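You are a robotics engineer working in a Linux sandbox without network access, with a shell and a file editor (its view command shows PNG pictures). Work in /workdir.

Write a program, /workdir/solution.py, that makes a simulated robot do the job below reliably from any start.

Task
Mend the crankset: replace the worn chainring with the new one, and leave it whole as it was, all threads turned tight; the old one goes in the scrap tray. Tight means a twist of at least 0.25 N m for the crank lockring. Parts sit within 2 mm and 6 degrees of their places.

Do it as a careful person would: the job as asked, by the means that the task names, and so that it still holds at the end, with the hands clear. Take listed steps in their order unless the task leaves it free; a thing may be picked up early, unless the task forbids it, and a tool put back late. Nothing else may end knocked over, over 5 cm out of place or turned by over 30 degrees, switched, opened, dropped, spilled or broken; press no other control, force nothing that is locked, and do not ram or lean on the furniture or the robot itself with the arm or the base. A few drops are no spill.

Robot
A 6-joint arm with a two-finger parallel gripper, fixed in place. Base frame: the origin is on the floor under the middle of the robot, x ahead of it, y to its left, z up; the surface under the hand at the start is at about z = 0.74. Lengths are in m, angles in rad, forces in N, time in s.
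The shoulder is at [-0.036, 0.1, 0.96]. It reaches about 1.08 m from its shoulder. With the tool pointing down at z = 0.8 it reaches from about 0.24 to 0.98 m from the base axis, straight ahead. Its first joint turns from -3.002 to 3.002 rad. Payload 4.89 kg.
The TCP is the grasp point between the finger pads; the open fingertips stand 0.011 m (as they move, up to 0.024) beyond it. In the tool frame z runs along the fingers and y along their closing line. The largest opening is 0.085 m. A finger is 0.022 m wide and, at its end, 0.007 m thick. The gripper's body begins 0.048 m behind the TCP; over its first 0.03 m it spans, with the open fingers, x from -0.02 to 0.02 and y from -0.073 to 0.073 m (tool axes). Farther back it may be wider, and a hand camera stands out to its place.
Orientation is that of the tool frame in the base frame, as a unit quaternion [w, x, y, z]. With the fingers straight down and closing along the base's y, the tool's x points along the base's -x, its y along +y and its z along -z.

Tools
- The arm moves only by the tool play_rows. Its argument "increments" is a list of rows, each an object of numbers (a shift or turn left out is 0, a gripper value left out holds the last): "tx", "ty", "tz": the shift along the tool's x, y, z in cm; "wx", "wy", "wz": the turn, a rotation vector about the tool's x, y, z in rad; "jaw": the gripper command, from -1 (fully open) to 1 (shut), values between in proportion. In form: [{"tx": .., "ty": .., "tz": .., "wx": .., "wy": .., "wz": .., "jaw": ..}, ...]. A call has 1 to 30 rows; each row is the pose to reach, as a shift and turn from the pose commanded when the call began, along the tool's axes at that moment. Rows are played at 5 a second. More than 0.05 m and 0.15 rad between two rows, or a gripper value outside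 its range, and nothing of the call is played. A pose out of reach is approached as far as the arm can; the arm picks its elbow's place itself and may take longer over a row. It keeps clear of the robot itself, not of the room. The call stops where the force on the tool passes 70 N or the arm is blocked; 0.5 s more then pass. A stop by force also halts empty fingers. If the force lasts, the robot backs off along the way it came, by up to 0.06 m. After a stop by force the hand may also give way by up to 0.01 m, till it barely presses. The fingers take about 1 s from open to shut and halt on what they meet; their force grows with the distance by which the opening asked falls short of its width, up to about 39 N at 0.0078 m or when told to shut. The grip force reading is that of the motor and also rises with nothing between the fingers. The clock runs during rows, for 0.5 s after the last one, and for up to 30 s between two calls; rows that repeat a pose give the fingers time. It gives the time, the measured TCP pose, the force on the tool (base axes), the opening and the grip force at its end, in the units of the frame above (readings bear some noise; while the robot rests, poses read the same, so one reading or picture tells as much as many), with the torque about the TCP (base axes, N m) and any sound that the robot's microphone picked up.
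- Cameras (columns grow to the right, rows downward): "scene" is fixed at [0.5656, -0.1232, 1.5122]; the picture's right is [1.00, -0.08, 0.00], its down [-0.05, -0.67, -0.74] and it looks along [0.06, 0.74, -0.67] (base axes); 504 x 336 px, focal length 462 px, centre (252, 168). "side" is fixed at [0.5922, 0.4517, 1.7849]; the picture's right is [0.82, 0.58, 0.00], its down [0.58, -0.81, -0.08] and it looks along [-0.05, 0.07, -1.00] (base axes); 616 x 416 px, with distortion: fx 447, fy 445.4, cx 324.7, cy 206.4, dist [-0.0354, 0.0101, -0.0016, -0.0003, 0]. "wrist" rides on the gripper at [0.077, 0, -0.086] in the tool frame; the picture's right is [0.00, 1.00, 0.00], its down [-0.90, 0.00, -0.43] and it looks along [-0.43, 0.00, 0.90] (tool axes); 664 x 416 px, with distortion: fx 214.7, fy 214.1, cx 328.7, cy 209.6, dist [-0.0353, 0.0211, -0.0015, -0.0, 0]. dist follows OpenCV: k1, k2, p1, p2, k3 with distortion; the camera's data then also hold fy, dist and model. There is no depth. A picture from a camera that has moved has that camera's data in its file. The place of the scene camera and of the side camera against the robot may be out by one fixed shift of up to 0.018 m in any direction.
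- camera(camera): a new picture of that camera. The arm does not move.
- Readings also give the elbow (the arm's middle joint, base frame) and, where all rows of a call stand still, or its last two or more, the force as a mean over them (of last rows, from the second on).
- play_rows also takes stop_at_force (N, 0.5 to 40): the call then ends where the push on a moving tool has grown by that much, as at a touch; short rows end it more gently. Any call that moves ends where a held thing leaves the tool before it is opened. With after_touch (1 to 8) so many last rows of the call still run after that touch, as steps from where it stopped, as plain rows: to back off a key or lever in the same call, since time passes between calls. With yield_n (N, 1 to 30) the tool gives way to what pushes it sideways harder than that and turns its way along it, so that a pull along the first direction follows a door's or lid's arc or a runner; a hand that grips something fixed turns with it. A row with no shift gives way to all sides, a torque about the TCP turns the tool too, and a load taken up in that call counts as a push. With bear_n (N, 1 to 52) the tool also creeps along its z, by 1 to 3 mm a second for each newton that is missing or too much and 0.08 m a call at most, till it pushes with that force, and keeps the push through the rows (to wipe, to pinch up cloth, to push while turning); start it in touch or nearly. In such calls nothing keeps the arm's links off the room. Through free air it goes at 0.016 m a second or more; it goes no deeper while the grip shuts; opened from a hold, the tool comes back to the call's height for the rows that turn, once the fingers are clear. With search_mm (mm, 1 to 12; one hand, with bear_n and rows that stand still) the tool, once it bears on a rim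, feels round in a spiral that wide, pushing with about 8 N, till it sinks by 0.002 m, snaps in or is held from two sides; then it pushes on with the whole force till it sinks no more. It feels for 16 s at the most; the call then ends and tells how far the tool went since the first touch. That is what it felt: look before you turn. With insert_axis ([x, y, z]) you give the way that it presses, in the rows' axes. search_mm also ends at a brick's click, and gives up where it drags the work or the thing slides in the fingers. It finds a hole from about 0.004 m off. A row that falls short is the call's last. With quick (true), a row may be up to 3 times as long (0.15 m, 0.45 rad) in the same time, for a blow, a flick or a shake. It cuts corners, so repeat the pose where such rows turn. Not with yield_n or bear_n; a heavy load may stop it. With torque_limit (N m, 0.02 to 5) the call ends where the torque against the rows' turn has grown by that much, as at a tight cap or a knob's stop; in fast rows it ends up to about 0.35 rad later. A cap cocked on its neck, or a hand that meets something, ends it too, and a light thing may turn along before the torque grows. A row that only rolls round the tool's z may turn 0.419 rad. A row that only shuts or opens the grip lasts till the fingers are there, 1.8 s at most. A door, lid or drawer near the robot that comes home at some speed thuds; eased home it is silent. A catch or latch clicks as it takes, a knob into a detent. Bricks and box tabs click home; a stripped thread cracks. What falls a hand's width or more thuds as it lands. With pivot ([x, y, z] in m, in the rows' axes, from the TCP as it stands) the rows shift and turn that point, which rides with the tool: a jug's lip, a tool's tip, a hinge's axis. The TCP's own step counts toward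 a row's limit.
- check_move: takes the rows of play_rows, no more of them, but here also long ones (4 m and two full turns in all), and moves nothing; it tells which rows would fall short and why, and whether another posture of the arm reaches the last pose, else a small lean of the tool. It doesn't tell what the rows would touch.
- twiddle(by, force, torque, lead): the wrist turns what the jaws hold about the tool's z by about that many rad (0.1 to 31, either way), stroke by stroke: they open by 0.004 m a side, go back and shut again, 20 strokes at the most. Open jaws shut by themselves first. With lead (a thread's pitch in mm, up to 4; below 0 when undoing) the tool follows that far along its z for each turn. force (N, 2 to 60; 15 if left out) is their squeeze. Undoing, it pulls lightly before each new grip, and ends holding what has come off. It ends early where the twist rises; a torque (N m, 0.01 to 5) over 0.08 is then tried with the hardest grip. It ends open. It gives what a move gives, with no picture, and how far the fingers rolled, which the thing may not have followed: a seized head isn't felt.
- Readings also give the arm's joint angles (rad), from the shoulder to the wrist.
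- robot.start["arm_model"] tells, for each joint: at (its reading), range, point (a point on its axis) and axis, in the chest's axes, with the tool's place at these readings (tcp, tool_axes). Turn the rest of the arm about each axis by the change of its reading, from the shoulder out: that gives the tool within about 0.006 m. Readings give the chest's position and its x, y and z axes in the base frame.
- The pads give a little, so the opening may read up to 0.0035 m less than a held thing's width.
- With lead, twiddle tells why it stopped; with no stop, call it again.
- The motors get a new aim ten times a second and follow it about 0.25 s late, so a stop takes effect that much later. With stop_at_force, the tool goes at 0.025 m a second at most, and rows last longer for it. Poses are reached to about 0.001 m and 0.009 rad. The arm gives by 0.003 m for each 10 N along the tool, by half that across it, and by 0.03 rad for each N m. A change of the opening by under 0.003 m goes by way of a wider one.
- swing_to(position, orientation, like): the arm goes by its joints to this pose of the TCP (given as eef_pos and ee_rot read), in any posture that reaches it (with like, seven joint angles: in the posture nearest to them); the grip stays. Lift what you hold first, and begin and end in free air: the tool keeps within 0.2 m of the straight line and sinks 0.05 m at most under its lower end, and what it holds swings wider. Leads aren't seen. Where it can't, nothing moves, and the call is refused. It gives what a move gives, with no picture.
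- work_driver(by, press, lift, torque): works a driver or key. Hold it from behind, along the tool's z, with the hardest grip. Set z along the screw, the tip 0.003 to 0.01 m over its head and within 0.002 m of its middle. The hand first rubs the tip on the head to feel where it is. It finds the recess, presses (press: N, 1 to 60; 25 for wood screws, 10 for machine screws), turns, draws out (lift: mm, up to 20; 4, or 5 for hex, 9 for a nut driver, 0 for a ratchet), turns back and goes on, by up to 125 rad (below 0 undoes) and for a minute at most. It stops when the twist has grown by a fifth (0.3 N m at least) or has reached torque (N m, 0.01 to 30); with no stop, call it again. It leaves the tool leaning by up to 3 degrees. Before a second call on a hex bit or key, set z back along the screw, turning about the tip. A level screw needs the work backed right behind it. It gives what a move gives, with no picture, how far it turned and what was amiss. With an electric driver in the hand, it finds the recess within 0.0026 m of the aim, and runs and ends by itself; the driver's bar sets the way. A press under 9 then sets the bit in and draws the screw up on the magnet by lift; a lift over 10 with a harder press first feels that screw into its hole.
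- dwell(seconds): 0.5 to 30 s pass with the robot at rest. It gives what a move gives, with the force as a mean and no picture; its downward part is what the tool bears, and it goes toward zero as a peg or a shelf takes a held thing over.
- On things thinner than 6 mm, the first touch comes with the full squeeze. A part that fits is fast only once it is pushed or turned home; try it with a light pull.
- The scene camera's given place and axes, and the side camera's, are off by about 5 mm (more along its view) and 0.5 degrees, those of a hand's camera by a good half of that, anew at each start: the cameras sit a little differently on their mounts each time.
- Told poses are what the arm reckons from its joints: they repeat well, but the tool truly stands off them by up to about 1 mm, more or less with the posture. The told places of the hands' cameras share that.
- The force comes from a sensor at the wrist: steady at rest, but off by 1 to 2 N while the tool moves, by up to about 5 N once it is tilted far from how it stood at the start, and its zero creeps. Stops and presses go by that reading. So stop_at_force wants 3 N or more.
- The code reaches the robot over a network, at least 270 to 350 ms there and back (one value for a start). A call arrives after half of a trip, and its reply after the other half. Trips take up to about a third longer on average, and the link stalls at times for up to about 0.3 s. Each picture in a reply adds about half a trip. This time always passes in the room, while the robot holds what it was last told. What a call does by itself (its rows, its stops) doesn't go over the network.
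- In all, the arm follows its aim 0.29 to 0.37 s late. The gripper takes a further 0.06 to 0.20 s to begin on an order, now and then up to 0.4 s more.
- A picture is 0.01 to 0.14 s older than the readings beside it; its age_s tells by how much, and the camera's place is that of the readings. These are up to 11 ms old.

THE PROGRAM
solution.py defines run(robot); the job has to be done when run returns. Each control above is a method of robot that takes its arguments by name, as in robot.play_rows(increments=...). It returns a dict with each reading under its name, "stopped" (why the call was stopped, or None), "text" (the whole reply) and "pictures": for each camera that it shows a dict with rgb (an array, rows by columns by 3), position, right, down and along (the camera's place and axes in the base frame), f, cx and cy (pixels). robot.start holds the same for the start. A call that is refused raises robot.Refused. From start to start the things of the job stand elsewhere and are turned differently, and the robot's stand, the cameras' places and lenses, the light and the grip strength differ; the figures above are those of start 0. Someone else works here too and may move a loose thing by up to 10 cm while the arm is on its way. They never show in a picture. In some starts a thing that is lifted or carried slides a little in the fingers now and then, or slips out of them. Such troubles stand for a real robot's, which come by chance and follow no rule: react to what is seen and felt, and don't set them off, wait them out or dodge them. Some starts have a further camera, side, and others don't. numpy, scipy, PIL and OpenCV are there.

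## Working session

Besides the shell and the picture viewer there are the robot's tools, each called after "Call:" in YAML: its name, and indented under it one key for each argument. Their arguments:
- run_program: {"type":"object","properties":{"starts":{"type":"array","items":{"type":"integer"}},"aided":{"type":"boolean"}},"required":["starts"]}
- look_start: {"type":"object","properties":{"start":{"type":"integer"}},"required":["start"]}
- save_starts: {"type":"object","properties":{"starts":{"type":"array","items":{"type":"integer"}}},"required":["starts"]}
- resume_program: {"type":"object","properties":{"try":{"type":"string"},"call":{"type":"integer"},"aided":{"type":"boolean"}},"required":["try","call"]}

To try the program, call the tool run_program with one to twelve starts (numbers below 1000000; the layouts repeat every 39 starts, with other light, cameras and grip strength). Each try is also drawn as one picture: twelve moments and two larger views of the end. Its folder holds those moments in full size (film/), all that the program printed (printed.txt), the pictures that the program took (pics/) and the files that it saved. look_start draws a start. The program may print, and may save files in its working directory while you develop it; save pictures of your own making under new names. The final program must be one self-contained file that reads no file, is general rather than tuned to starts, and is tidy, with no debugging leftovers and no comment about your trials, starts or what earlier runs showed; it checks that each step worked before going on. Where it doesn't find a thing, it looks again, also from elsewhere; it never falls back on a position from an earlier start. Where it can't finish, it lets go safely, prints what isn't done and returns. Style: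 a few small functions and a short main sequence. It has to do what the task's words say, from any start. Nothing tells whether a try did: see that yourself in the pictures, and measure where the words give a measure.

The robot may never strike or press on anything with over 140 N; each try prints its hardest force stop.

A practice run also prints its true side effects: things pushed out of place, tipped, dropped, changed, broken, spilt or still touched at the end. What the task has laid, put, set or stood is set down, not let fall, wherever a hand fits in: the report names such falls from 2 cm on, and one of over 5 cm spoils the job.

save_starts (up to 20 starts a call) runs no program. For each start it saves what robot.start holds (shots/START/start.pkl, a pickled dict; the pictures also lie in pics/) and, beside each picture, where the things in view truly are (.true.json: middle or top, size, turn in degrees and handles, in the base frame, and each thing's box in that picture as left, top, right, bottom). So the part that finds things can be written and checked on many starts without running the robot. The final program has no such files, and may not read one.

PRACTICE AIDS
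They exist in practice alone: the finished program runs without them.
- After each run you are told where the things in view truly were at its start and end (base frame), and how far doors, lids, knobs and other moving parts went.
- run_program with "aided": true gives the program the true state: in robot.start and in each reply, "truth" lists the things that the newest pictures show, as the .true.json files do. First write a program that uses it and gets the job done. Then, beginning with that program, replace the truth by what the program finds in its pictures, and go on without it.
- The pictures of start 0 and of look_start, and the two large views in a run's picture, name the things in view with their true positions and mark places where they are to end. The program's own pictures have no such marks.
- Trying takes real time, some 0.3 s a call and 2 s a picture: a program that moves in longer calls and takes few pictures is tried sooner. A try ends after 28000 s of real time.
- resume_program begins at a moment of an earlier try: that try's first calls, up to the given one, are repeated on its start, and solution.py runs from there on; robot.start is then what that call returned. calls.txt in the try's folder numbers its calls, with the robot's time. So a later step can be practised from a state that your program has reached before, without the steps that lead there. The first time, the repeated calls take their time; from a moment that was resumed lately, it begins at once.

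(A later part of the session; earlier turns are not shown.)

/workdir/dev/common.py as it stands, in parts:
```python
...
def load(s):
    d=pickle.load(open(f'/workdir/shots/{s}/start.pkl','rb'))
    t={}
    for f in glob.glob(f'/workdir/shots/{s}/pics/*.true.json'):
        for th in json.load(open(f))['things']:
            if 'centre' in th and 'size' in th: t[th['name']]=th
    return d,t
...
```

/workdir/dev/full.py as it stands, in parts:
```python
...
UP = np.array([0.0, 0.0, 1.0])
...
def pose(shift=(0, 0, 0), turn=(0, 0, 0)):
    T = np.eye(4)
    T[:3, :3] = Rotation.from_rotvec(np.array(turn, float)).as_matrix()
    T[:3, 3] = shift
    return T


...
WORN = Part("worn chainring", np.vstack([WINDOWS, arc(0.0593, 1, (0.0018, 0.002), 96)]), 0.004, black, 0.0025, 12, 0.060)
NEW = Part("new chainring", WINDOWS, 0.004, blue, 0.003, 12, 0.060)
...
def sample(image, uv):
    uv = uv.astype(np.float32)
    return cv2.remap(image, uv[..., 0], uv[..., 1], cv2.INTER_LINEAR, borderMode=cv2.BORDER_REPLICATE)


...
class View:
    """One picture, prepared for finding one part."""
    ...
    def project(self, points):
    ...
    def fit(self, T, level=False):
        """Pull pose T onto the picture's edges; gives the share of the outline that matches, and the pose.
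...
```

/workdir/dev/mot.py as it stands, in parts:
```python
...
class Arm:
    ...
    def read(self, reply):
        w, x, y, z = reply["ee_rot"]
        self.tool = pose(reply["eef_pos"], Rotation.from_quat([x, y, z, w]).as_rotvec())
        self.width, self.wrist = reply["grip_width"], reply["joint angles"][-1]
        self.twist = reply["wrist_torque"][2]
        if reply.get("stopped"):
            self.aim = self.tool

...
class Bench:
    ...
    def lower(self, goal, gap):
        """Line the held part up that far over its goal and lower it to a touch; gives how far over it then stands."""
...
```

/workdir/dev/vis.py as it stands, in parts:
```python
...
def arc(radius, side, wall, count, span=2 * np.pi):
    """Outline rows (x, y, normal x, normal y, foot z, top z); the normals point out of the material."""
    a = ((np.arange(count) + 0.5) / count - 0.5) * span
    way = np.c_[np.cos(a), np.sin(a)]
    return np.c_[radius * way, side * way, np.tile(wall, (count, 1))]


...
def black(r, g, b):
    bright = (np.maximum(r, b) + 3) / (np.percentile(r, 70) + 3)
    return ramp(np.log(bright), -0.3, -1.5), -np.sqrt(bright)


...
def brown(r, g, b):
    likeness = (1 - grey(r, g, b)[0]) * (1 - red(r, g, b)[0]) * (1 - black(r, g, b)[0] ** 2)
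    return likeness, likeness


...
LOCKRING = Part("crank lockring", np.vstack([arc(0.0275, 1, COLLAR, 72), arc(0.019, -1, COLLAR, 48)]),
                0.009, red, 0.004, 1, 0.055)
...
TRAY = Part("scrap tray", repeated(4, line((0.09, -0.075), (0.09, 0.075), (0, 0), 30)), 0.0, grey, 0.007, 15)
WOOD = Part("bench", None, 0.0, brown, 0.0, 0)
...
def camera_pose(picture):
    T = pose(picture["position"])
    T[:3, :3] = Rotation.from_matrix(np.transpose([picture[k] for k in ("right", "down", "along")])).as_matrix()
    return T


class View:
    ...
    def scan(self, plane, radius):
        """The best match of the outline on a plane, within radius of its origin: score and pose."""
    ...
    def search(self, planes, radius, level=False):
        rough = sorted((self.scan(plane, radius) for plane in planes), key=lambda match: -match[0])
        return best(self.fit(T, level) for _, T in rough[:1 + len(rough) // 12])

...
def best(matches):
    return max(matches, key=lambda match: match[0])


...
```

View /tmp/a.png

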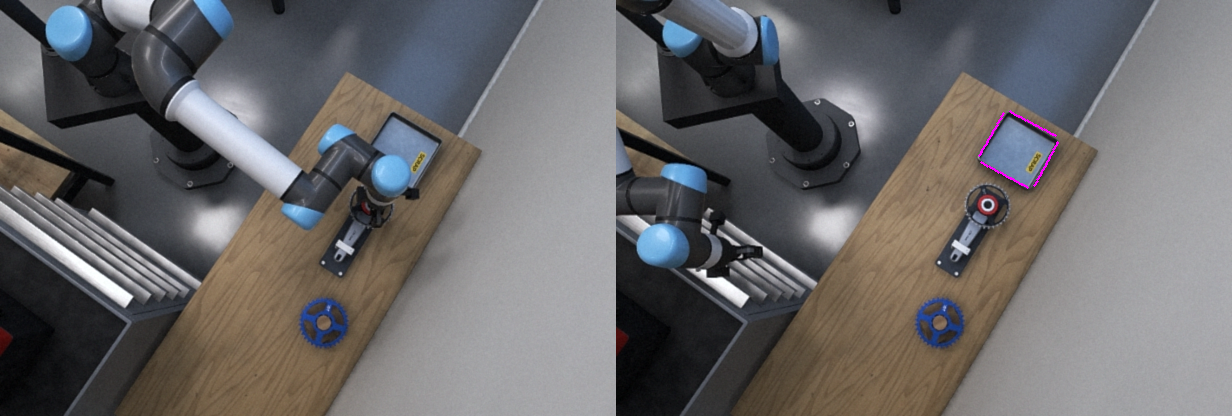

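```bash
cd /workdir && for s in 60 62 63; do echo == $s; grep -v "search\|shot" runs/015_start$s/log.txt | cut -c1-200 | grep -B3 -A16 SETBACK; done; for s in 52 61; do echo == $s; grep "choose_grasp\|find (worn" runs/015_start$s/log.txt | cut -c1-200; done; echo; grep -v "shot" runs/015_start54/log.txt | cut -c1-200 | grep -B8 -A18 SETBACK
```

```text
== 60
 231.5    #147 12 {'tz': -4.61} -> [0.7223, 0.3172, 0.8477] F [-0.9, -0.1, -0.7] T -0.01 w 0.06 28.4 j -0.642  
 231.5 see_hold () = None hold <[-0.3  0.  11.9] h-90.2 t[-0.5 -0.5]> <[722.5 317.4 835.8] h-38.0 t[0.4 0.1]> TRUE [0.723, 0.318, 0.835] -38.0 0
 236.4    #149 17 {'tx': -10.19, 'ty': 30.64, 'wz': 0.12} -> [0.57, 0.5472, 0.8478] F [-0.8, 0.4, 0.4] T 0.01 w 0.048 0.0 j -0.164 in row 17: the held thing left the tool; the command 
 236.4 SETBACK #149 the hand was stopped on its way
 238.3    #150 1 {} -> [0.5709, 0.5465, 0.8479] F [-0.8, -0.1, -0.2] T 0.02 w 0.048 0.0 j -0.164  
 239.9    #151 1 {'jaw': -0.65} -> [0.5709, 0.5465, 0.8479] F [-1.1, 0.0, -0.4] T 0.02 w 0.07 0.0 j -0.164  
 241.1    #152 1 {} -> [0.5709, 0.5465, 0.8479] F [-0.8, 0.1, -0.3] T 0.02 w 0.07 0.2 j -0.164  
 242.7    #153 1 {'jaw': -1.0} -> [0.5709, 0.5465, 0.8479] F [-1.0, 0.0, -0.3] T 0.02 w 0.0848 0.1 j -0.164  
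 244.3    #155 1 {'tx': -2.64, 'ty': -0.43, 'tz': -1.04, 'wz': 0.04} -> [0.5918, 0.5624, 0.8584] F [-1.0, 0.2, 0.1] T 0.0 w 0.0848 0.0 j -0.124  
 244.3 confirm (new chainring, <[571.2 546.7 836. ] h-43.7 t[0.2 0.1]>) = False TRUE [0.584, 0.459, 0.771] -51.0 27
 246.9    #158 3 {'tx': 3.57, 'tz': -7.5} -> [0.5663, 0.5375, 0.9338] F [-1.0, -0.1, -0.1] T -0.01 w 0.0848 0.0 j -0.131  
 249.8    #161 4 {'tx': 4.53, 'ty': -7.21, 'tz': 7.51, 'wz': 0.1} -> [0.5841, 0.4544, 0.8582] F [-0.7, 0.0, 0.0] T -0.01 w 0.0848 0.0 j -0.152  
 249.8 confirm (new chainring, <[585.1 459.1 772.4] h40.7 t[-21.8 -14.9]>, 0.0000) = True TRUE [0.584, 0.459, 0.771] -51.0 27
 249.8 find (new chainring) = <[584.8 458.7 772.6] h-50.6 t[-21.3 -14.6]> TRUE [0.584, 0.459, 0.771] -51.0 27
 249.8 on_splines (<[584.8 458.7 772.6] h-50.6 t[-21.3 -14.6]>) = False 
 249.8 choose_grasp  = <[ 0.   0.  12.1] h-90.0 t[-0.  0.]> TRUE [0.584, 0.459, 0.771] -51.0 27
 253.3    #166 4 {'tx': 3.41, 'ty': 0.55, 'tz': 1.12, 'wx': 0.04, 'wy': -0.47, 'wz': -0.03} -> [0.5533, 0.4379, 0.8471] F [-0.4, -0.8, -0.9] T 0.04 w 0.0848 0.1 j -0.182  
 254.9    #167 1 {'jaw': -0.65} -> [0.5533, 0.438, 0.8467] F [-0.7, -1.1, -0.6] T 0.06 w 0.07 0.0 j -0.182  
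 257.9    #168 10 {'ty': -0.02, 'tz': 4.93} -> [0.5721, 0.4498, 0.8036] F [-0.8, -1.1, -0.7] T 0.04 w 0.07 0.0 j -0.178  
 261.1    #170 8 {'tx': 0.09, 'ty': 0.03, 'tz': 2.16} -> [0.5791, 0.455, 0.7836] F [-0.7, -1.2, -0.3] T 0.09 w 0.07 0.2 j -0.176  
== 62
 225.0    #147 12 {'tz': -4.54} -> [0.651, 0.4291, 0.8477] F [0.6, -0.3, -0.7] T -0.01 w 0.06 24.0 j -0.239  
 225.0 see_hold () = None hold <[ 0.3  0.1 12.5] h-90.1 t[ 0.1 -0.2]> <[650.7 429.  835.2] h-50.6 t[ 0.2 -0. ]> TRUE [0.651, 0.429, 0.835] -51.0 0
 228.8    #149 15 {'tx': -0.79, 'ty': 28.96, 'wz': -0.1} -> [0.5344, 0.5818, 0.8474] F [1.4, -1.0, -1.1] T 0.0 w 0.0479 0.0 j -0.042 in row 12: the held thing left the tool; the command 
 228.8 SETBACK #149 the hand was stopped on its way
 230.6    #150 1 {} -> [0.5355, 0.5795, 0.8473] F [0.5, 0.1, -1.1] T 0.0 w 0.0479 0.2 j -0.044  
 232.2    #151 1 {'jaw': -0.65} -> [0.5355, 0.5795, 0.8473] F [0.5, 0.3, -0.8] T 0.0 w 0.0699 0.1 j -0.044  
 233.4    #152 1 {} -> [0.5355, 0.5795, 0.8473] F [0.6, 0.3, -0.7] T 0.0 w 0.0699 0.1 j -0.044  
 235.0    #153 1 {'jaw': -1.0} -> [0.5355, 0.5795, 0.8473] F [0.3, 0.2, -0.9] T 0.01 w 0.0847 0.1 j -0.044  
 236.5    #155 1 {'tx': -2.21, 'ty': 0.04, 'tz': -1.19, 'wz': -0.07} -> [0.5515, 0.5952, 0.859] F [0.5, -0.4, 0.0] T 0.01 w 0.0847 0.0 j -0.117  
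 236.5 confirm (new chainring, <[535.3 579.3 834.8] h-46.8 t[-0.1  0.3]>) = False TRUE [0.565, 0.501, 0.774] -21.0 30
 238.9    #158 3 {'tx': 3.63, 'ty': -0.05, 'tz': -7.5} -> [0.5275, 0.5682, 0.9335] F [0.5, 0.2, -1.0] T -0.01 w 0.0847 0.1 j -0.126  
 241.6    #161 4 {'tx': 2.75, 'ty': -7.36, 'tz': 7.48, 'wz': 0.1} -> [0.5625, 0.4977, 0.8594] F [0.1, -0.2, -0.6] T 0.01 w 0.0847 0.1 j -0.138  
 241.6 confirm (new chainring, <[566.2 503.  775.8] h61.5 t[  5.3 -28.4]>, 0.0000) = True TRUE [0.565, 0.501, 0.774] -21.0 30
 241.6 find (new chainring) = <[565.4 501.9 775.9] h-20.5 t[  5.5 -28.3]> TRUE [0.565, 0.501, 0.774] -21.0 30
 241.6 on_splines (<[565.4 501.9 775.9] h-20.5 t[  5.5 -28.3]>) = False 
 241.6 choose_grasp  = <[ 0.   0.  12.1] h-90.0 t[-0.  0.]> TRUE [0.565, 0.501, 0.774] -21.0 30
 245.1    #166 6 {'tx': 1.62, 'ty': -3.48, 'tz': 1.18, 'wx': -0.39, 'wy': -0.36, 'wz': -0.41} -> [0.5736, 0.461, 0.8478] F [-0.3, -1.1, -2.3] T -0.04 w 0.0847 0.1 j -0.764  
 246.7    #167 1 {'jaw': -0.65} -> [0.5737, 0.4609, 0.8478] F [-0.5, -0.8, -2.3] T -0.05 w 0.0699 0.1 j -0.766  
 249.7    #168 10 {'tx': 0.02, 'tz': 4.88} -> [0.5684, 0.4847, 0.8054] F [0.4, -1.5, -2.5] T -0.02 w 0.0699 0.1 j -0.719  
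 252.7    #170 8 {'tx': 0.05, 'tz': 2.21} -> [0.5662, 0.4952, 0.7855] F [-0.4, -1.4, -2.0] T -0.06 w 0.0699 0.0 j -0.7  
== 63
 232.9    #149 1 {'jaw': -0.13} -> [0.6885, 0.4154, 0.8017] F [-0.5, 0.2, 0.5] T 0.01 w 0.06 28.7 j -0.874  
 232.9 pick  = None hold <[ 0.4  0.6 12.7] h-89.8 t[0.  0.3]> <[687.7 415.3 789. ] h-16.9 t[ 0. -0.]> TRUE [0.688, 0.416, 0.789] -17.0 0
 235.7    #150 12 {'tz': -4.55} -> [0.6884, 0.4154, 0.826] F [-0.3, -0.5, 0.1] T -0.01 w 0.0484 0.0 j -0.874 in row 9: the held thing left the tool; the commande 
 235.7 SETBACK #150 the new chainring did not come up
 237.5    #151 1 {} -> [0.6884, 0.4154, 0.8263] F [-0.4, -0.1, 0.3] T -0.02 w 0.0484 0.0 j -0.874  
 239.2    #152 1 {'jaw': -0.65} -> [0.6885, 0.4154, 0.8263] F [-0.3, -0.2, 0.3] T 0.0 w 0.0704 0.1 j -0.874  
 241.1    #153 5 {'tz': -2.03} -> [0.6882, 0.4154, 0.847] F [0.1, 0.2, -0.2] T -0.02 w 0.0704 0.1 j -0.874  
 242.7    #154 1 {'jaw': -1.0} -> [0.6882, 0.4154, 0.8471] F [-0.2, 0.2, -0.1] T -0.02 w 0.0853 0.1 j -0.874  
 245.5    #156 7 {'tx': -0.8, 'ty': -1.18, 'tz': -0.91, 'wz': 0.74} -> [0.702, 0.4197, 0.8555] F [-0.3, -0.2, 0.2] T -0.01 w 0.0853 0.0 j -0.14  
 245.5 confirm (new chainring, <[687.7 415.2 813.6] h-16.9 t[-0.2  0. ]>) = True TRUE [0.688, 0.415, 0.789] -17.0 0
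 245.5 find (new chainring) = <[688.3 415.2 788.8] h-16.9 t[ 0.4 -0.1]> TRUE [0.688, 0.415, 0.789] -17.0 0
 245.5 on_splines (<[688.3 415.2 788.8] h-16.9 t[ 0.4 -0.1]>) = False 
 245.5 choose_grasp  = <[ 0.  -0.  12.1] h180.0 t[0. 0.]> TRUE [0.688, 0.415, 0.789] -17.0 0
 249.8    #161 7 {'tx': 1.41, 'ty': 0.32, 'tz': 0.93, 'wz': 0.84} -> [0.6885, 0.4149, 0.8466] F [0.0, 0.1, 0.3] T 0.0 w 0.0853 0.1 j 0.698  
 251.4    #162 1 {'jaw': -0.65} -> [0.6886, 0.4148, 0.8467] F [-0.1, 0.1, 0.4] T -0.01 w 0.0704 0.1 j 0.696  
 253.4    #163 5 {'tz': 2.35} -> [0.6886, 0.4149, 0.823] F [-0.2, 0.5, 0.5] T -0.01 w 0.0704 0.1 j 0.696  
 256.6    #165 8 {'tx': 0.05, 'ty': -0.02, 'tz': 2.22} -> [0.6877, 0.4147, 0.8005] F [-0.1, -0.1, 0.7] T -0.01 w 0.0704 0.0 j 0.696  
 258.1    #166 1 {'jaw': -0.13} -> [0.688, 0.4149, 0.801] F [0.1, 0.2, 0.7] T -0.02 w 0.06 29.0 j 0.696  
 258.1 pick  = None hold <[ 0.1  0.1 12.4] h-179.9 t[ 0.1 -0. ]> <[687.9 415.  788.6] h-16.8 t[ 0. -0.]> TRUE [0.688, 0.415, 0.789] -17.0 0
 261.5    #167 12 {'tz': -4.57} -> [0.6882, 0.415, 0.8466] F [-0.4, -0.1, -0.4] T -0.01 w 0.06 29.5 j 0.696  
== 52
 164.9 find (worn chainring) = <[474.2 728.3 800. ] h-45.0 t[ 0.1 -0.1]> TRUE [0.474, 0.728, 0.8] -45.0 0
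 164.9 choose_grasp  = <[ 0.   0.  12.1] h0.0 t[ 0. -0.]> TRUE [0.474, 0.728, 0.8] -45.0 0
 205.3 find (worn chainring) = <[325.7 864.2 745.5] h-110.5 t[ 0.1 -0.3]> TRUE [0.325, 0.864, 0.746] -111.0 0
 216.5 choose_grasp  = <[ 0.   0.  12.1] h-90.0 t[-0.  0.]> TRUE [0.666, 0.451, 0.789] -22.0 0
 255.3 choose_grasp  = <[-0.   0.  16.4] h78.9 t[ 0. -0.]> TRUE [0.392, 0.602, 0.744] -35.0 0
 282.4 choose_grasp  = <[ 0.  -0.  16.4] h-117.6 t[-0.  0.]> TRUE [0.344, 0.66, 0.744] -35.0 0
== 61
 171.0 find (worn chainring) = <[615.3 656.8 800.5] h-45.4 t[0.5 0.1]> TRUE [0.615, 0.658, 0.8] -45.0 0
 171.0 choose_grasp  = <[ 0.   0.  12.1] h0.0 t[ 0. -0.]> TRUE [0.615, 0.658, 0.8] -45.0 0
 209.0 find (worn chainring) = <[466.8 792.1 746. ] h-120.4 t[-0.  -0.2]> TRUE [0.467, 0.792, 0.746] -120.0 0
 221.5 choose_grasp  = <[ 0.  -4.2 11.7] h-90.0 t[-0.  11.9]> TRUE [0.896, 0.46, 0.789] -75.0 0
 264.8 choose_grasp  = <[-0.   0.  16.4] h85.6 t[ 0. -0.]> TRUE [0.512, 0.548, 0.744] -35.0 0
 289.4 choose_grasp  = <[ 0.  -0.  16.4] h-126.5 t[-0.  0.]> TRUE [0.43, 0.581, 0.744] -35.0 0

 278.8 search  = (1.0000, <[378.6 471.9 747.3] h159.0 t[ 0.9 -0.3]>) 
 278.8 confirm (crank lockring, <[378.7 472.  746.9] h159.0 t[ 1.  -0.2]>) = True TRUE [0.379, 0.471, 0.744] -34.0 0
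 278.8 find (crank lockring) = <[378.7 471.9 747.2] h159.0 t[ 0.8 -0.3]> TRUE [0.379, 0.471, 0.744] -34.0 0
 278.8 on_thread (<[378.7 471.9 747.2] h159.0 t[ 0.8 -0.3]>) = False 
 278.8 choose_grasp  = <[-0.   0.  16.4] h72.3 t[ 0. -0.]> TRUE [0.379, 0.471, 0.744] -34.0 0
 282.6    #193 1 {'tx': -1.79, 'ty': 0.18, 'tz': 0.81} -> [0.3791, 0.4723, 0.8486] F [-1.2, -0.7, -0.2] T 0.02 w 0.0847 0.1 j -0.154  
 285.1    #194 1 {'jaw': -0.53} -> [0.3791, 0.4722, 0.8475] F [-0.8, -0.1, 0.0] T 0.02 w 0.0648 0.1 j -0.162  
 288.8    #195 13 {'tz': 6.25} -> [0.379, 0.4722, 0.785] F [-0.4, -0.7, -0.6] T 0.02 w 0.0648 0.2 j -0.162  
 288.8 SETBACK #196 the crank lockring is no longer there
 291.2    #197 1 {} -> [0.379, 0.4722, 0.785] F [-0.3, -0.3, -0.6] T 0.02 w 0.0648 0.1 j -0.162  
 294.8    #198 13 {'tz': -6.24} -> [0.3788, 0.472, 0.8477] F [0.1, -0.5, -0.6] T 0.01 w 0.0648 0.1 j -0.162  
 296.4    #199 1 {'jaw': -1.0} -> [0.3789, 0.4721, 0.8477] F [0.3, -0.5, -0.4] T 0.0 w 0.0847 0.0 j -0.162  
 298.9    #201 5 {'tx': -15.84, 'ty': -0.45, 'tz': -0.88} -> [0.4814, 0.5928, 0.8555] F [-0.1, -0.2, -0.3] T 0.02 w 0.0847 0.0 j -0.124  
 298.9 search  = (1.0000, <[473.6 587.9 801.3] h-45.1 t[ 0.3 -0. ]>) 
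 298.9 confirm (new chainring, <[473.6 587.6 801.9] h-44.9 t[ 0.4 -0.1]>) = True TRUE [0.474, 0.587, 0.8] -45.0 0
 298.9 find (new chainring) = <[473.6 587.9 801.4] h-45.1 t[ 0.3 -0. ]> TRUE [0.474, 0.587, 0.8] -45.0 0
 298.9 on_splines (<[473.6 587.9 801.4] h-45.1 t[ 0.3 -0. ]>) = True 
 298.9 fit_new_chainring () = None 
 302.1    #204 6 {'tx': 17.59, 'ty': 0.11, 'tz': -0.03} -> [0.3701, 0.4569, 0.8557] F [0.0, 0.1, -0.6] T 0.02 w 0.0847 0.0 j -0.168  
 302.1 search  = (0.2083, <[380.6 436.1 707.9] h165.0 t[14.8 55.4]>) 
 302.1 confirm (crank lockring, <[378.7 471.9 747.2] h159.0 t[ 0.8 -0.3]>) = False TRUE [0.367, 0.412, 0.744] -32.0 0
 304.6    #207 3 {'tx': 3.61, 'tz': -7.53} -> [0.3469, 0.4287, 0.9311] F [0.1, -0.4, 0.0] T 0.01 w 0.0847 0.1 j -0.183  
 304.6 search  = (1.0000, <[366.7 413.2 747.8] h-0.0 t[ 2.6 -0.3]>) 
 307.1    #210 3 {'tx': 1.71, 'ty': -2.67, 'tz': 7.5, 'wz': 0.05} -> [0.3573, 0.3987, 0.8559] F [-1.3, 0.5, 0.3] T 0.01 w 0.0847 0.0 j -0.194  
 307.1 search  = (1.0000, <[366.9 412.9 746.7] h-0.0 t[ 0.5 -0.1]>) 
 307.1 confirm (crank lockring, <[366.7 413.2 747.8] h-0.0 t[ 2.6 -0.3]>, 0.0000) = True TRUE [0.367, 0.412, 0.744] -32.0 0
 307.1 find (crank lockring) = <[366.9 412.9 746.8] h-0.0 t[ 0.5 -0.1]> TRUE [0.367, 0.412, 0.744] -32.0 0
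```

```bash
cd /workdir && cp solution.py dev/sol_v2_dbg.py && cp dev/vis.py dev/vis_v2.py && cp dev/mot.py dev/mot_v2.py && sed -n '288,296p' runs/015_start54/calls.txt | cut -c1-160 && cat > solution.py <<'E'
def run(robot):
    for i in range(40):
        r = robot.play_rows(increments=[{"wz": 0.03}] * 3)
        print(i, r["joint angles"][-1], r["wrist_torque"], r["force"], r["grip_width"], r["stopped"], [l for l in r["text"].splitlines() if "sound" in l.lower() or "crack" in l.lower()])
E
```

```text
288 468.4 s play_rows
289 469.5 s play_rows
290 470.7 s play_rows
291 471.9 s play_rows
292 473.1 s play_rows
293 474.3 s play_rows
294 476.4 s play_rows
295 478.4 s play_rows
296 480.1 s play_rows
```

Call:
resume_program:
  try: "015_start54"
  call: 293

```text
start 54: the program ran to its end; ended at 541 s after 40 calls; force stops 0; side effects: cr lock is still touched; picture: runs/016_start54/film.png
truly, at the start (base frame, m): new chainring middle [0.577, 0.327, 0.789], turned -27.0 degrees; crank lockring middle [0.474, 0.587, 0.806], turned -45.0 degrees; worn chainring middle [0.474, 0.587, 0.8], turned -45.0 degrees; scrap tray top [0.325, 0.721, 0.744], turned -45.0 degrees
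truly, at the end (base frame, m): new chainring middle [0.474, 0.587, 0.8], turned -45.0 degrees; crank lockring middle [0.474, 0.587, 0.806], turned -54.0 degrees; worn chainring middle [0.324, 0.72, 0.746], turned -18.0 degrees; scrap tray top [0.325, 0.721, 0.744], turned -45.0 degrees; scrap tray middle [0.325, 0.721, 0.755], turned -45.0 degrees; ring stand middle [0.577, 0.327, 0.767], turned -27.0 degrees
0 -0.262 [0.12, -0.34, 0.27] [-2.1, -0.9, -0.3] 0.0548 None []
1 -0.234 [-0.05, -0.06, 0.37] [-0.1, 0.2, 0.2] 0.0548 None []
2 -0.208 [0.0, -0.28, 0.46] [-1.4, 0.1, 0.2] 0.0548 None []
3 -0.175 [-0.02, 0.01, 0.43] [0.6, -0.8, -0.4] 0.0544 None []
4 -0.143 [0.05, -0.23, 0.36] [-0.5, -2.0, -0.1] 0.0544 None []
5 -0.117 [-0.14, -0.27, 0.49] [-0.7, 0.0, -0.5] 0.0544 None []
6 -0.082 [0.27, 0.15, 0.42] [0.4, -1.0, -0.1] 0.0548 None []
7 -0.056 [0.2, -0.08, 0.56] [-0.1, -0.9, -0.2] 0.0548 None []
8 -0.021 [0.11, 0.0, 0.48] [-0.3, 0.4, 0.1] 0.0548 None []
9 0.0 [-0.16, -0.2, 0.55] [2.4, -1.4, -0.6] 0.0548 None []
10 0.031 [-0.1, -0.26, 0.56] [2.2, -2.5, -0.2] 0.0548 None []
11 0.065 [0.12, -0.19, 0.46] [0.8, -2.0, 0.1] 0.0548 None []
12 0.099 [0.08, -0.07, 0.41] [2.0, -2.4, 0.2] 0.0548 None []
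13 0.127 [0.19, -0.08, 0.36] [-0.3, -1.1, 1.0] 0.0548 None []
14 0.161 [0.25, 0.07, 0.17] [2.3, -2.4, 0.1] 0.0548 None []
15 0.194 [-0.04, -0.18, 0.31] [1.8, -2.0, -0.5] 0.0548 None []
16 0.222 [-0.01, -0.23, 0.36] [2.1, -3.4, -0.1] 0.0544 None []
17 0.25 [0.17, -0.11, 0.38] [1.3, -2.3, -0.2] 0.0544 None []
18 0.276 [0.34, -0.13, 0.38] [-1.2, -1.5, 0.2] 0.0548 None []
19 0.3 [0.09, -0.09, 0.53] [-0.8, -1.2, 0.6] 0.0548 None []
20 0.34 [0.12, -0.07, 0.26] [-1.7, -1.7, 2.9] 0.0548 None []
21 0.365 [0.05, -0.17, 0.42] [-1.0, -0.2, 2.2] 0.0548 None []
22 0.4 [0.03, -0.1, 0.42] [-0.6, 0.2, 2.3] 0.0548 None []
23 0.431 [-0.15, -0.17, 0.22] [-1.2, -0.9, 0.8] 0.0548 None []
24 0.461 [0.26, 0.01, 0.35] [-0.2, -0.3, 0.3] 0.0548 None []
25 0.487 [0.03, -0.09, 0.4] [-1.0, -0.6, 0.9] 0.0544 None []
26 0.513 [-0.06, -0.14, 0.4] [-1.0, -1.8, 0.9] 0.0544 None []
27 0.546 [-0.06, -0.21, 0.56] [-0.1, -2.3, 0.2] 0.0548 None []
28 0.574 [-0.17, -0.07, 0.59] [0.4, -0.3, -0.4] 0.0548 None []
29 0.6 [0.24, -0.12, 0.59] [-0.6, -0.2, -0.9] 0.0548 None []
30 0.639 [-0.29, -0.26, 0.37] [-1.5, -0.1, 0.5] 0.0548 None []
31 0.667 [0.23, -0.17, 0.34] [-1.4, -0.3, -0.1] 0.0548 None []
32 0.7 [0.29, -0.03, 0.23] [-0.6, -0.5, -0.1] 0.0548 None []
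33 0.731 [-0.27, -0.19, 0.24] [-0.4, 1.5, 0.4] 0.0548 None []
34 0.764 [0.06, -0.13, 0.27] [-1.6, -1.0, 0.8] 0.0544 None []
35 0.791 [0.15, -0.01, 0.37] [0.5, 0.4, -0.9] 0.0544 None []
36 0.819 [-0.09, -0.08, 0.39] [-0.2, -0.2, 0.0] 0.0548 None []
37 0.843 [0.28, -0.19, 0.41] [-1.8, -1.2, 0.5] 0.0548 None []
38 0.876 [0.22, -0.16, 0.63] [-0.9, -2.3, -0.1] 0.0548 None []
39 0.906 [-0.03, -0.05, 0.46] [-0.7, -0.9, 0.8] 0.0548 None []
```

```bash
cd /workdir && cat > dev/tw.py <<'E'
import sys,re,glob,numpy as np
for f in sorted(sum((glob.glob(f'/workdir/runs/{r}_start*/log.txt') for r in sys.argv[1:]),[])):
    L=open(f).read().splitlines()
    try:
        a=max(i for i,l in enumerate(L) if 'run_down' in l); b=max(i for i,l in enumerate(L) if 'twist_tight' in l)
    except ValueError: print(f,'none'); continue
    r=np.array([[float(x) for x in m.groups()] for l in L[a:b] if (m:=re.search(r'T (\S+) w (\S+) (\S+) j (\S+)',l))])
    g=r[r[:,2]>5]
    print(f.split('/')[-2],'grip %.0f tare %.2f roll %.0f deg'%(g[:,2].mean(),r[r[:,2]<5,0].mean(),np.degrees(g[-1,3]-g[0,3])),' '.join('%d'%round(100*x) for x in g[:,0]))
E
python3 dev/tw.py 014 015
cat > solution.py <<'E'
import numpy as np
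def run(robot):
    def yaw():
        return [t['yaw'] for t in robot.camera(camera='wrist')['truth'] if 'lockring' in t['name']]
    for step, n in ((0.04, 11), (-0.04, 13)):
        for i in range(n):
            T = [robot.play_rows(increments=[{"wz": step}])["wrist_torque"][2]] + [robot.dwell(seconds=0.5)["wrist_torque"][2] for _ in range(3)]
            print(step, T, yaw())
E
```

```text
014_start48 grip 40 tare -0.00 roll 20 deg -4 20 17 4 26 26 12 29 12 17 14 31 34 35 21 35 28 19 23 44 34 44 39 33 46
014_start50 grip 36 tare 0.01 roll 21 deg 2 18 9 8 21 21 16 13 27 20 24 21 31 26 32 33 33 32 36 31 41 37 35 30 38 45
014_start51 grip 28 tare -0.01 roll 30 deg 1 10 13 4 12 9 20 15 19 12 24 22 21 28 31 32 32 25 32 33 34 29 30 19 25 28 35 38 38 39 41 39 43 44 44 43 46
015_start52 grip 32 tare -0.01 roll 27 deg -2 9 4 14 10 18 11 12 17 11 25 14 24 18 24 25 24 28 29 26 27 32 32 33 27 37 37 39 40 34 44 34 45
015_start53 grip 25 tare -0.01 roll 26 deg 2 8 13 11 15 6 6 20 11 20 17 27 20 28 22 31 21 33 35 36 36 19 23 27 31 36 37 39 41 42 42 45
015_start54 grip 30 tare 0.03 roll 12 deg 6 24 18 21 31 32 28 36 31 37 38 41 38 42 43 45
015_start55 grip 31 tare -0.01 roll 24 deg 0 10 13 12 18 1 9 9 23 17 20 18 24 21 30 30 30 27 29 23 37 36 33 32 36 29 41 28 33 45
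015_start56 grip 34 tare 0.00 roll 22 deg 3 10 10 10 10 12 15 13 17 17 23 20 18 15 21 20 27 26 35 37 37 40 30 20 38 37 33 47
015_start57 grip 39 tare 0.00 roll 21 deg 2 10 18 17 21 13 3 24 25 11 29 19 33 31 13 28 28 30 35 38 15 35 35 30 43 49
015_start58 grip 39 tare 0.00 roll 18 deg 1 22 8 14 21 9 16 30 27 16 20 36 13 36 18 39 40 23 17 31 44 -3 49
015_start59 grip 39 tare 0.01 roll 16 deg 4 31 25 27 31 28 33 31 33 26 37 38 35 36 36 40 40 43 32 46
015_start60 grip 28 tare -0.00 roll 23 deg 6 -1 11 14 10 14 18 12 22 13 9 18 25 24 26 30 22 32 21 31 22 39 32 40 42 36 32 44 46
015_start61 grip 38 tare -0.01 roll 8 deg -3 13 17 35 36 26 28 32 41 43 32 47
015_start62 grip 24 tare 0.00 roll 17 deg 1 23 24 24 27 28 28 27 31 30 32 33 35 31 36 38 39 37 40 42 44 45
015_start63 grip 29 tare -0.01 roll 26 deg -3 24 26 27 28 29 31 34 35 34 34 36 37 44 40 37 36 36 31 23 19 22 23 24 26 29 33 39 44 43 44 46
```

Call:
resume_program:
  try: "015_start54"
  call: 278
  aided: true

```text
start 54: the program ran to its end; ended at 597 s after 120 calls; force stops 0; side effects: cr lock is still touched; picture: runs/017_start54/film.png
truly, at the start (base frame, m): new chainring middle [0.577, 0.327, 0.789], turned -27.0 degrees; crank lockring middle [0.474, 0.587, 0.806], turned -45.0 degrees; worn chainring middle [0.474, 0.587, 0.8], turned -45.0 degrees; scrap tray top [0.325, 0.721, 0.744], turned -45.0 degrees
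truly, at the end (base frame, m): new chainring middle [0.474, 0.587, 0.8], turned -45.0 degrees; crank lockring middle [0.474, 0.587, 0.807], turned -24.0 degrees; worn chainring middle [0.324, 0.72, 0.746], turned -18.0 degrees; scrap tray top [0.325, 0.721, 0.744], turned -45.0 degrees; scrap tray middle [0.325, 0.721, 0.755], turned -45.0 degrees; ring stand middle [0.577, 0.327, 0.767], turned -27.0 degrees
0.04 [0.3, 0.13, 0.22, 0.16] [-35.0]
0.04 [0.34, 0.23, 0.08, 0.22] [-37.0]
0.04 [0.39, 0.22, 0.24, 0.21] [-40.0]
0.04 [0.43, 0.21, 0.15, 0.11] [-41.0]
0.04 [0.4, 0.14, 0.16, 0.16] [-43.0]
0.04 [0.42, 0.36, 0.22, 0.06] [-43.0]
0.04 [0.38, 0.15, -0.02, 0.17] [-43.0]
0.04 [0.48, 0.14, 0.22, 0.03] [-44.0]
0.04 [0.3, 0.32, 0.28, 0.05] [-45.0]
0.04 [0.55, 0.37, 0.19, 0.09] [-47.0]
0.04 [0.53, 0.42, 0.12, 0.31] [-48.0]
-0.04 [-0.31, -0.3, -0.16, 0.07] [-48.0]
-0.04 [-0.4, -0.33, -0.02, -0.02] [-48.0]
-0.04 [-0.46, -0.41, -0.31, -0.25] [-46.0]
-0.04 [-0.4, -0.19, -0.23, -0.27] [-45.0]
-0.04 [-0.32, -0.12, -0.27, -0.08] [-43.0]
-0.04 [-0.21, -0.25, -0.21, -0.1] [-40.0]
-0.04 [-0.26, -0.07, -0.05, 0.01] [-38.0]
-0.04 [-0.13, -0.16, -0.2, -0.15] [-36.0]
-0.04 [-0.1, 0.06, -0.15, -0.11] [-33.0]
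-0.04 [-0.05, -0.12, -0.09, -0.09] [-31.0]
-0.04 [-0.06, -0.09, -0.07, -0.01] [-29.0]
-0.04 [-0.02, 0.01, 0.01, 0.01] [-26.0]
-0.04 [0.01, -0.02, 0.0, 0.02] [-24.0]
```

```bash
cd /workdir && grep -B6 "twist_tight" runs/014_start48/log.txt | cut -c1-150
cat > solution.py <<'E'
import numpy as np
def run(robot):
    def yaw():
        return [(t['yaw'], t['centre']) for t in robot.camera(camera='wrist')['truth'] if 'lockring' in t['name']]
    for step, n in ((0.08, 9), (-0.08, 14)):
        for i in range(n):
            r = robot.play_rows(increments=[{"wz": step}])
            print(step, r["wrist_torque"][2], r["grasp_force"], yaw(), [k for k in r if k not in robot.start])
    print(r["text"])
E
```

```text
 462.6    #275 1 {} -> [0.5088, 0.6931, 0.8225] F [0.1, 1.1, -0.1] T 0.39 w 0.0548 39.7 j -0.18  
 463.9    #276 1 {} -> [0.5088, 0.6932, 0.8227] F [1.2, -1.4, 0.0] T 0.33 w 0.0548 40.1 j -0.168  
 465.1    #277 1 {} -> [0.5088, 0.6933, 0.8226] F [-0.7, 1.7, 0.3] T 0.46 w 0.0548 39.8 j -0.15  
 466.8    #278 1 {'jaw': -0.53} -> [0.5088, 0.6933, 0.8226] F [-0.4, 0.2, 0.1] T 0.0 w 0.0656 0.1 j -0.138  
 468.8    #279 5 {'tz': -2.34} -> [0.5094, 0.6934, 0.8464] F [-0.4, 0.4, -0.3] T 0.01 w 0.0656 0.0 j -0.138  
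 470.4    #280 1 {'jaw': -1.0} -> [0.5093, 0.6934, 0.8464] F [-0.4, 0.6, -0.1] T 0.0 w 0.0852 0.1 j -0.138  
 470.4 twist_tight () = None 
```

Call:
resume_program:
  try: "014_start48"
  call: 277
  aided: true

```text
start 48: the program ran to its end; ended at 507 s after 46 calls; force stops 0; side effects: cr lock is still touched; picture: runs/018_start48/film.png
truly, at the start (base frame, m): new chainring middle [0.614, 0.418, 0.789], turned -19.0 degrees; crank lockring middle [0.509, 0.693, 0.806], turned -45.0 degrees; worn chainring middle [0.509, 0.693, 0.8], turned -45.0 degrees; scrap tray top [0.361, 0.827, 0.744], turned -45.0 degrees; ring stand middle [0.614, 0.418, 0.767], turned -19.0 degrees
truly, at the end (base frame, m): new chainring middle [0.509, 0.693, 0.8], turned -45.0 degrees; crank lockring middle [0.509, 0.693, 0.807], turned -8.0 degrees; worn chainring middle [0.363, 0.821, 0.746], turned -24.0 degrees; scrap tray top [0.361, 0.827, 0.744], turned -45.0 degrees; scrap tray middle [0.361, 0.827, 0.755], turned -45.0 degrees; ring stand middle [0.614, 0.418, 0.767], turned -19.0 degrees
0.08 0.62 39.4 [(-58.0, [0.509, 0.693, 0.806])] []
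0.08 0.48 39.9 [(-61.0, [0.509, 0.693, 0.806])] []
0.08 0.89 39.7 [(-65.0, [0.509, 0.693, 0.806])] []
0.08 0.55 40.1 [(-65.0, [0.509, 0.693, 0.806])] []
0.08 0.71 39.9 [(-65.0, [0.509, 0.693, 0.806])] []
0.08 0.89 39.4 [(-65.0, [0.509, 0.693, 0.806])] []
0.08 0.75 40.0 [(-66.0, [0.509, 0.693, 0.806])] []
0.08 0.53 39.3 [(-66.0, [0.509, 0.693, 0.806])] []
0.08 0.69 39.3 [(-66.0, [0.509, 0.693, 0.806])] []
-0.08 -0.85 39.8 [(-66.0, [0.509, 0.693, 0.806])] []
-0.08 -0.81 39.4 [(-64.0, [0.509, 0.693, 0.806])] []
-0.08 -0.63 39.9 [(-59.0, [0.509, 0.693, 0.806])] []
-0.08 -0.49 39.8 [(-55.0, [0.509, 0.693, 0.806])] []
-0.08 -0.39 39.8 [(-50.0, [0.509, 0.693, 0.806])] []
-0.08 -0.3 40.0 [(-46.0, [0.509, 0.693, 0.806])] []
-0.08 -0.16 39.4 [(-41.0, [0.509, 0.693, 0.806])] []
-0.08 -0.12 40.2 [(-36.0, [0.509, 0.693, 0.806])] []
-0.08 0.03 39.2 [(-31.0, [0.509, 0.693, 0.807])] []
-0.08 0.0 39.8 [(-27.0, [0.509, 0.693, 0.807])] []
-0.08 -0.01 39.8 [(-22.0, [0.509, 0.693, 0.807])] []
-0.08 0.04 39.7 [(-17.0, [0.509, 0.693, 0.807])] []
-0.08 0.02 40.7 [(-13.0, [0.509, 0.693, 0.807])] []
-0.08 0.0 40.2 [(-8.0, [0.509, 0.693, 0.807])] []
clock: 506.6
eef_pos: [0.509, 0.6936, 0.8225]
ee_rot: [-0.001, -0.633, 0.774, 0.0]
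force: [-1.6, 0.8, 0.8]
wrist_torque: [-0.04, 0.41, 0.0]
grip_width: 0.0548
grasp_force: 40.2
joint angles: [0.833, 0.963, 0.0, 0.967, 1.929, 1.571, -0.538]
elbow: [0.2891, 0.2631, 1.203]
joints allow a turn about the tool's z of: [3.491, -2.443]
chest position: [-0.0, -0.0001, 0.9602]
chest axes: [[1.0, 0.0, 0.0], [0.0, 1.0, 0.0], [0.0, 0.0, 1.0]]
```

```bash
cd /workdir/dev && cat > t15.py <<'E'
import pickle, glob, numpy as np, cv2
from full import *
np.set_printoptions(precision=1,suppress=True,linewidth=200)
R={}
along, across = np.meshgrid(np.linspace(0.035, 0.047, 13), np.linspace(-0.003, 0.003, 7))
patch = np.dstack([across - along, -across - along, 0 * along + 0.003]) / np.sqrt(2)
for f in sorted(glob.glob('../runs/01[45]_start*/shots.pkl')):
    for s in pickle.load(open(f,'rb')):
        if 'confirm' not in s['by']: continue
        for P in (WORN,NEW):
            t=[t for t in s['truth'] if t['name']==P.name]
            if not t or t[0].get('tilt',0)>3: continue
            T=pose(t[0]['centre'],UP*np.radians(t[0]['yaw']))
            v=View(s['pic'],s['tool']@s['mount'],P)
            if np.linalg.norm(v.project(T[:3,3])-[330,208])>40: continue
            sh,T=v.fit(T)
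            for ch in (0,1):
                shade=np.float32(s['pic']['rgb'][...,ch])
                sd=[sample(shade,v.project(patch@Q[:3,:3].T+Q[:3,3])).std() for Q in [T@pose(turn=UP*k*np.pi/2) for k in range(4)]]
                R.setdefault((P.name,ch),[]).append((sd[0]/max(sd[1:]),sd[0],max(sd[1:]),sh))
for k,r in R.items():
    r=np.array(r); print(k,len(r),'ratio',np.sort(r[:,0])[[0,1,2,5,len(r)//2]],'label',np.sort(r[:,1])[[0,1,len(r)//2]],'other',np.sort(r[:,2])[[len(r)//2,-2,-1]],'share',r[:,3].min())
E
python3 t15.py
```

```text
('worn chainring', 0) 75 ratio [ 8.1  8.3  9.6 10.3 14.5] label [ 8.3  9.7 24. ] other [1.6 2.6 2.9] share 0.6722972972972973
('worn chainring', 1) 75 ratio [ 7.7  7.9  8.   8.9 13.3] label [ 7.9  9.4 23.6] other [1.8 3.  3.2] share 0.6722972972972973
('new chainring', 0) 53 ratio [ 3.   3.6  3.8  4.3 32.7] label [27.4 33.9 49.1] other [ 1.5 14.4 17. ] share 0.79
('new chainring', 1) 53 ratio [ 5.   5.8  5.8  6.6 25. ] label [22.5 29.5 44.2] other [1.8 7.7 8. ] share 0.79
```

```bash
cd /workdir/dev && python3 - <<'E'
s=open('vis.py').read()
s=s.replace("""(1 - black(r, g, b)[0] ** 2)
    return likeness, likeness""","""(1 - black(r, g, b)[0] ** 2)
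    return np.pad(likeness[1:-1, 1:-1], 1), likeness      # nothing beyond the picture counts as wood""")
open('vis.py','w').write(s)
E
cat vis.py mot.py > full.py; cat > t16.py <<'E'
import pickle, glob, time
from full import *; from common import load
np.set_printoptions(precision=2,suppress=True,linewidth=200)
H={LOCKRING:.7445+np.arange(0,.075,.032),NEW:.742+np.arange(0,.075,.032),WORN:.742+np.arange(0,.075,.032),TRAY:[.77]}
R={}
ROUND=np.c_[arc(0.14,1,(0,0),36)[:,:2],np.zeros(36)]
def test(p,cam,P,c,rad,true):
    v,w=(View(p,camera_pose(p),k) for k in (P,WOOD))
    a,T=best(v.scan(pose((*c[:2],z)),rad) for z in H[P])
    wood=sample(w.likeness,w.project(ROUND+[*T[:2,3],.74])[None]).mean()
    e=np.linalg.norm(T[:2,3]-true[:2]); R.setdefault((P.name,cam,e<.12),[]).append((a,wood,e))
for s in range(40):
    d,t=load(s)
    c=[v for k,v in t.items() if 'worn' in k or 'lockring' in k][0]['centre']
    tr={LOCKRING:c,WORN:c,TRAY:np.add(c,[-.149,.134,0]),NEW:t.get('new chainring',{}).get('centre',[0,0,0])}
    for cam,p in d['pictures'].items():
        for P in H:
            test(p,cam,P,*((( 0,0),1.1) if P is LOCKRING else (c,.5)),tr[P])
for k in sorted(R):
    r=np.array(R[k]); print(k,len(r),'score',np.sort(r[:,0])[[0,min(2,len(r)-1),len(r)//2,-1]],'wood',np.sort(r[:,1])[[0,min(2,len(r)-1),len(r)//2,-1]],'err %.2f'%r[:,2].max())
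E
time python3 t16.py
```

```text
('crank lockring', 'scene', np.True_) 40 score [0.33 0.36 0.55 0.7 ] wood [0.63 0.64 0.69 0.8 ] err 0.08
('crank lockring', 'side', np.True_) 40 score [0.62 0.66 0.8  0.9 ] wood [0.53 0.56 0.71 0.73] err 0.01
('crank lockring', 'wrist', np.False_) 5 score [0.   0.   0.   0.23] wood [0.   0.   0.   0.02] err 2.45
('crank lockring', 'wrist', np.True_) 35 score [0.24 0.26 0.52 0.77] wood [0.29 0.44 0.6  0.76] err 0.11
('new chainring', 'scene', np.True_) 40 score [0.29 0.32 0.61 0.86] wood [0.56 0.61 0.83 1.  ] err 0.04
('new chainring', 'side', np.True_) 40 score [0.43 0.5  0.79 0.89] wood [0.69 0.73 0.89 1.  ] err 0.02
('new chainring', 'wrist', np.False_) 4 score [0. 0. 0. 0.] wood [0. 0. 0. 0.] err 0.80
('new chainring', 'wrist', np.True_) 36 score [0.06 0.08 0.38 0.72] wood [0.35 0.52 0.69 1.  ] err 0.09
('scrap tray', 'scene', np.True_) 40 score [0.33 0.4  0.74 0.87] wood [0.52 0.53 0.76 0.98] err 0.04
('scrap tray', 'side', np.True_) 40 score [0.4  0.45 0.75 0.89] wood [0.54 0.59 0.8  0.98] err 0.01
('scrap tray', 'wrist', np.False_) 10 score [0.26 0.33 0.38 0.45] wood [0.11 0.25 0.25 0.85] err 0.57
('scrap tray', 'wrist', np.True_) 30 score [0.41 0.43 0.59 0.88] wood [0.41 0.44 0.69 0.95] err 0.01
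('worn chainring', 'scene', np.True_) 40 score [0.16 0.2  0.28 0.42] wood [0.62 0.64 0.7  0.8 ] err 0.03
('worn chainring', 'side', np.False_) 6 score [0.08 0.1  0.1  0.11] wood [0.   0.32 0.35 0.43] err 0.51
('worn chainring', 'side', np.True_) 34 score [0.1  0.11 0.24 0.41] wood [0.53 0.6  0.72 0.73] err 0.02
('worn chainring', 'wrist', np.False_) 10 score [0.1  0.1  0.11 0.12] wood [0.   0.28 0.7  0.88] err 0.57
('worn chainring', 'wrist', np.True_) 30 score [0.1  0.12 0.26 0.53] wood [0.44 0.51 0.61 0.76] err 0.10
real	1m32.145s
user	1m8.852s
sys	0m12.384s
```

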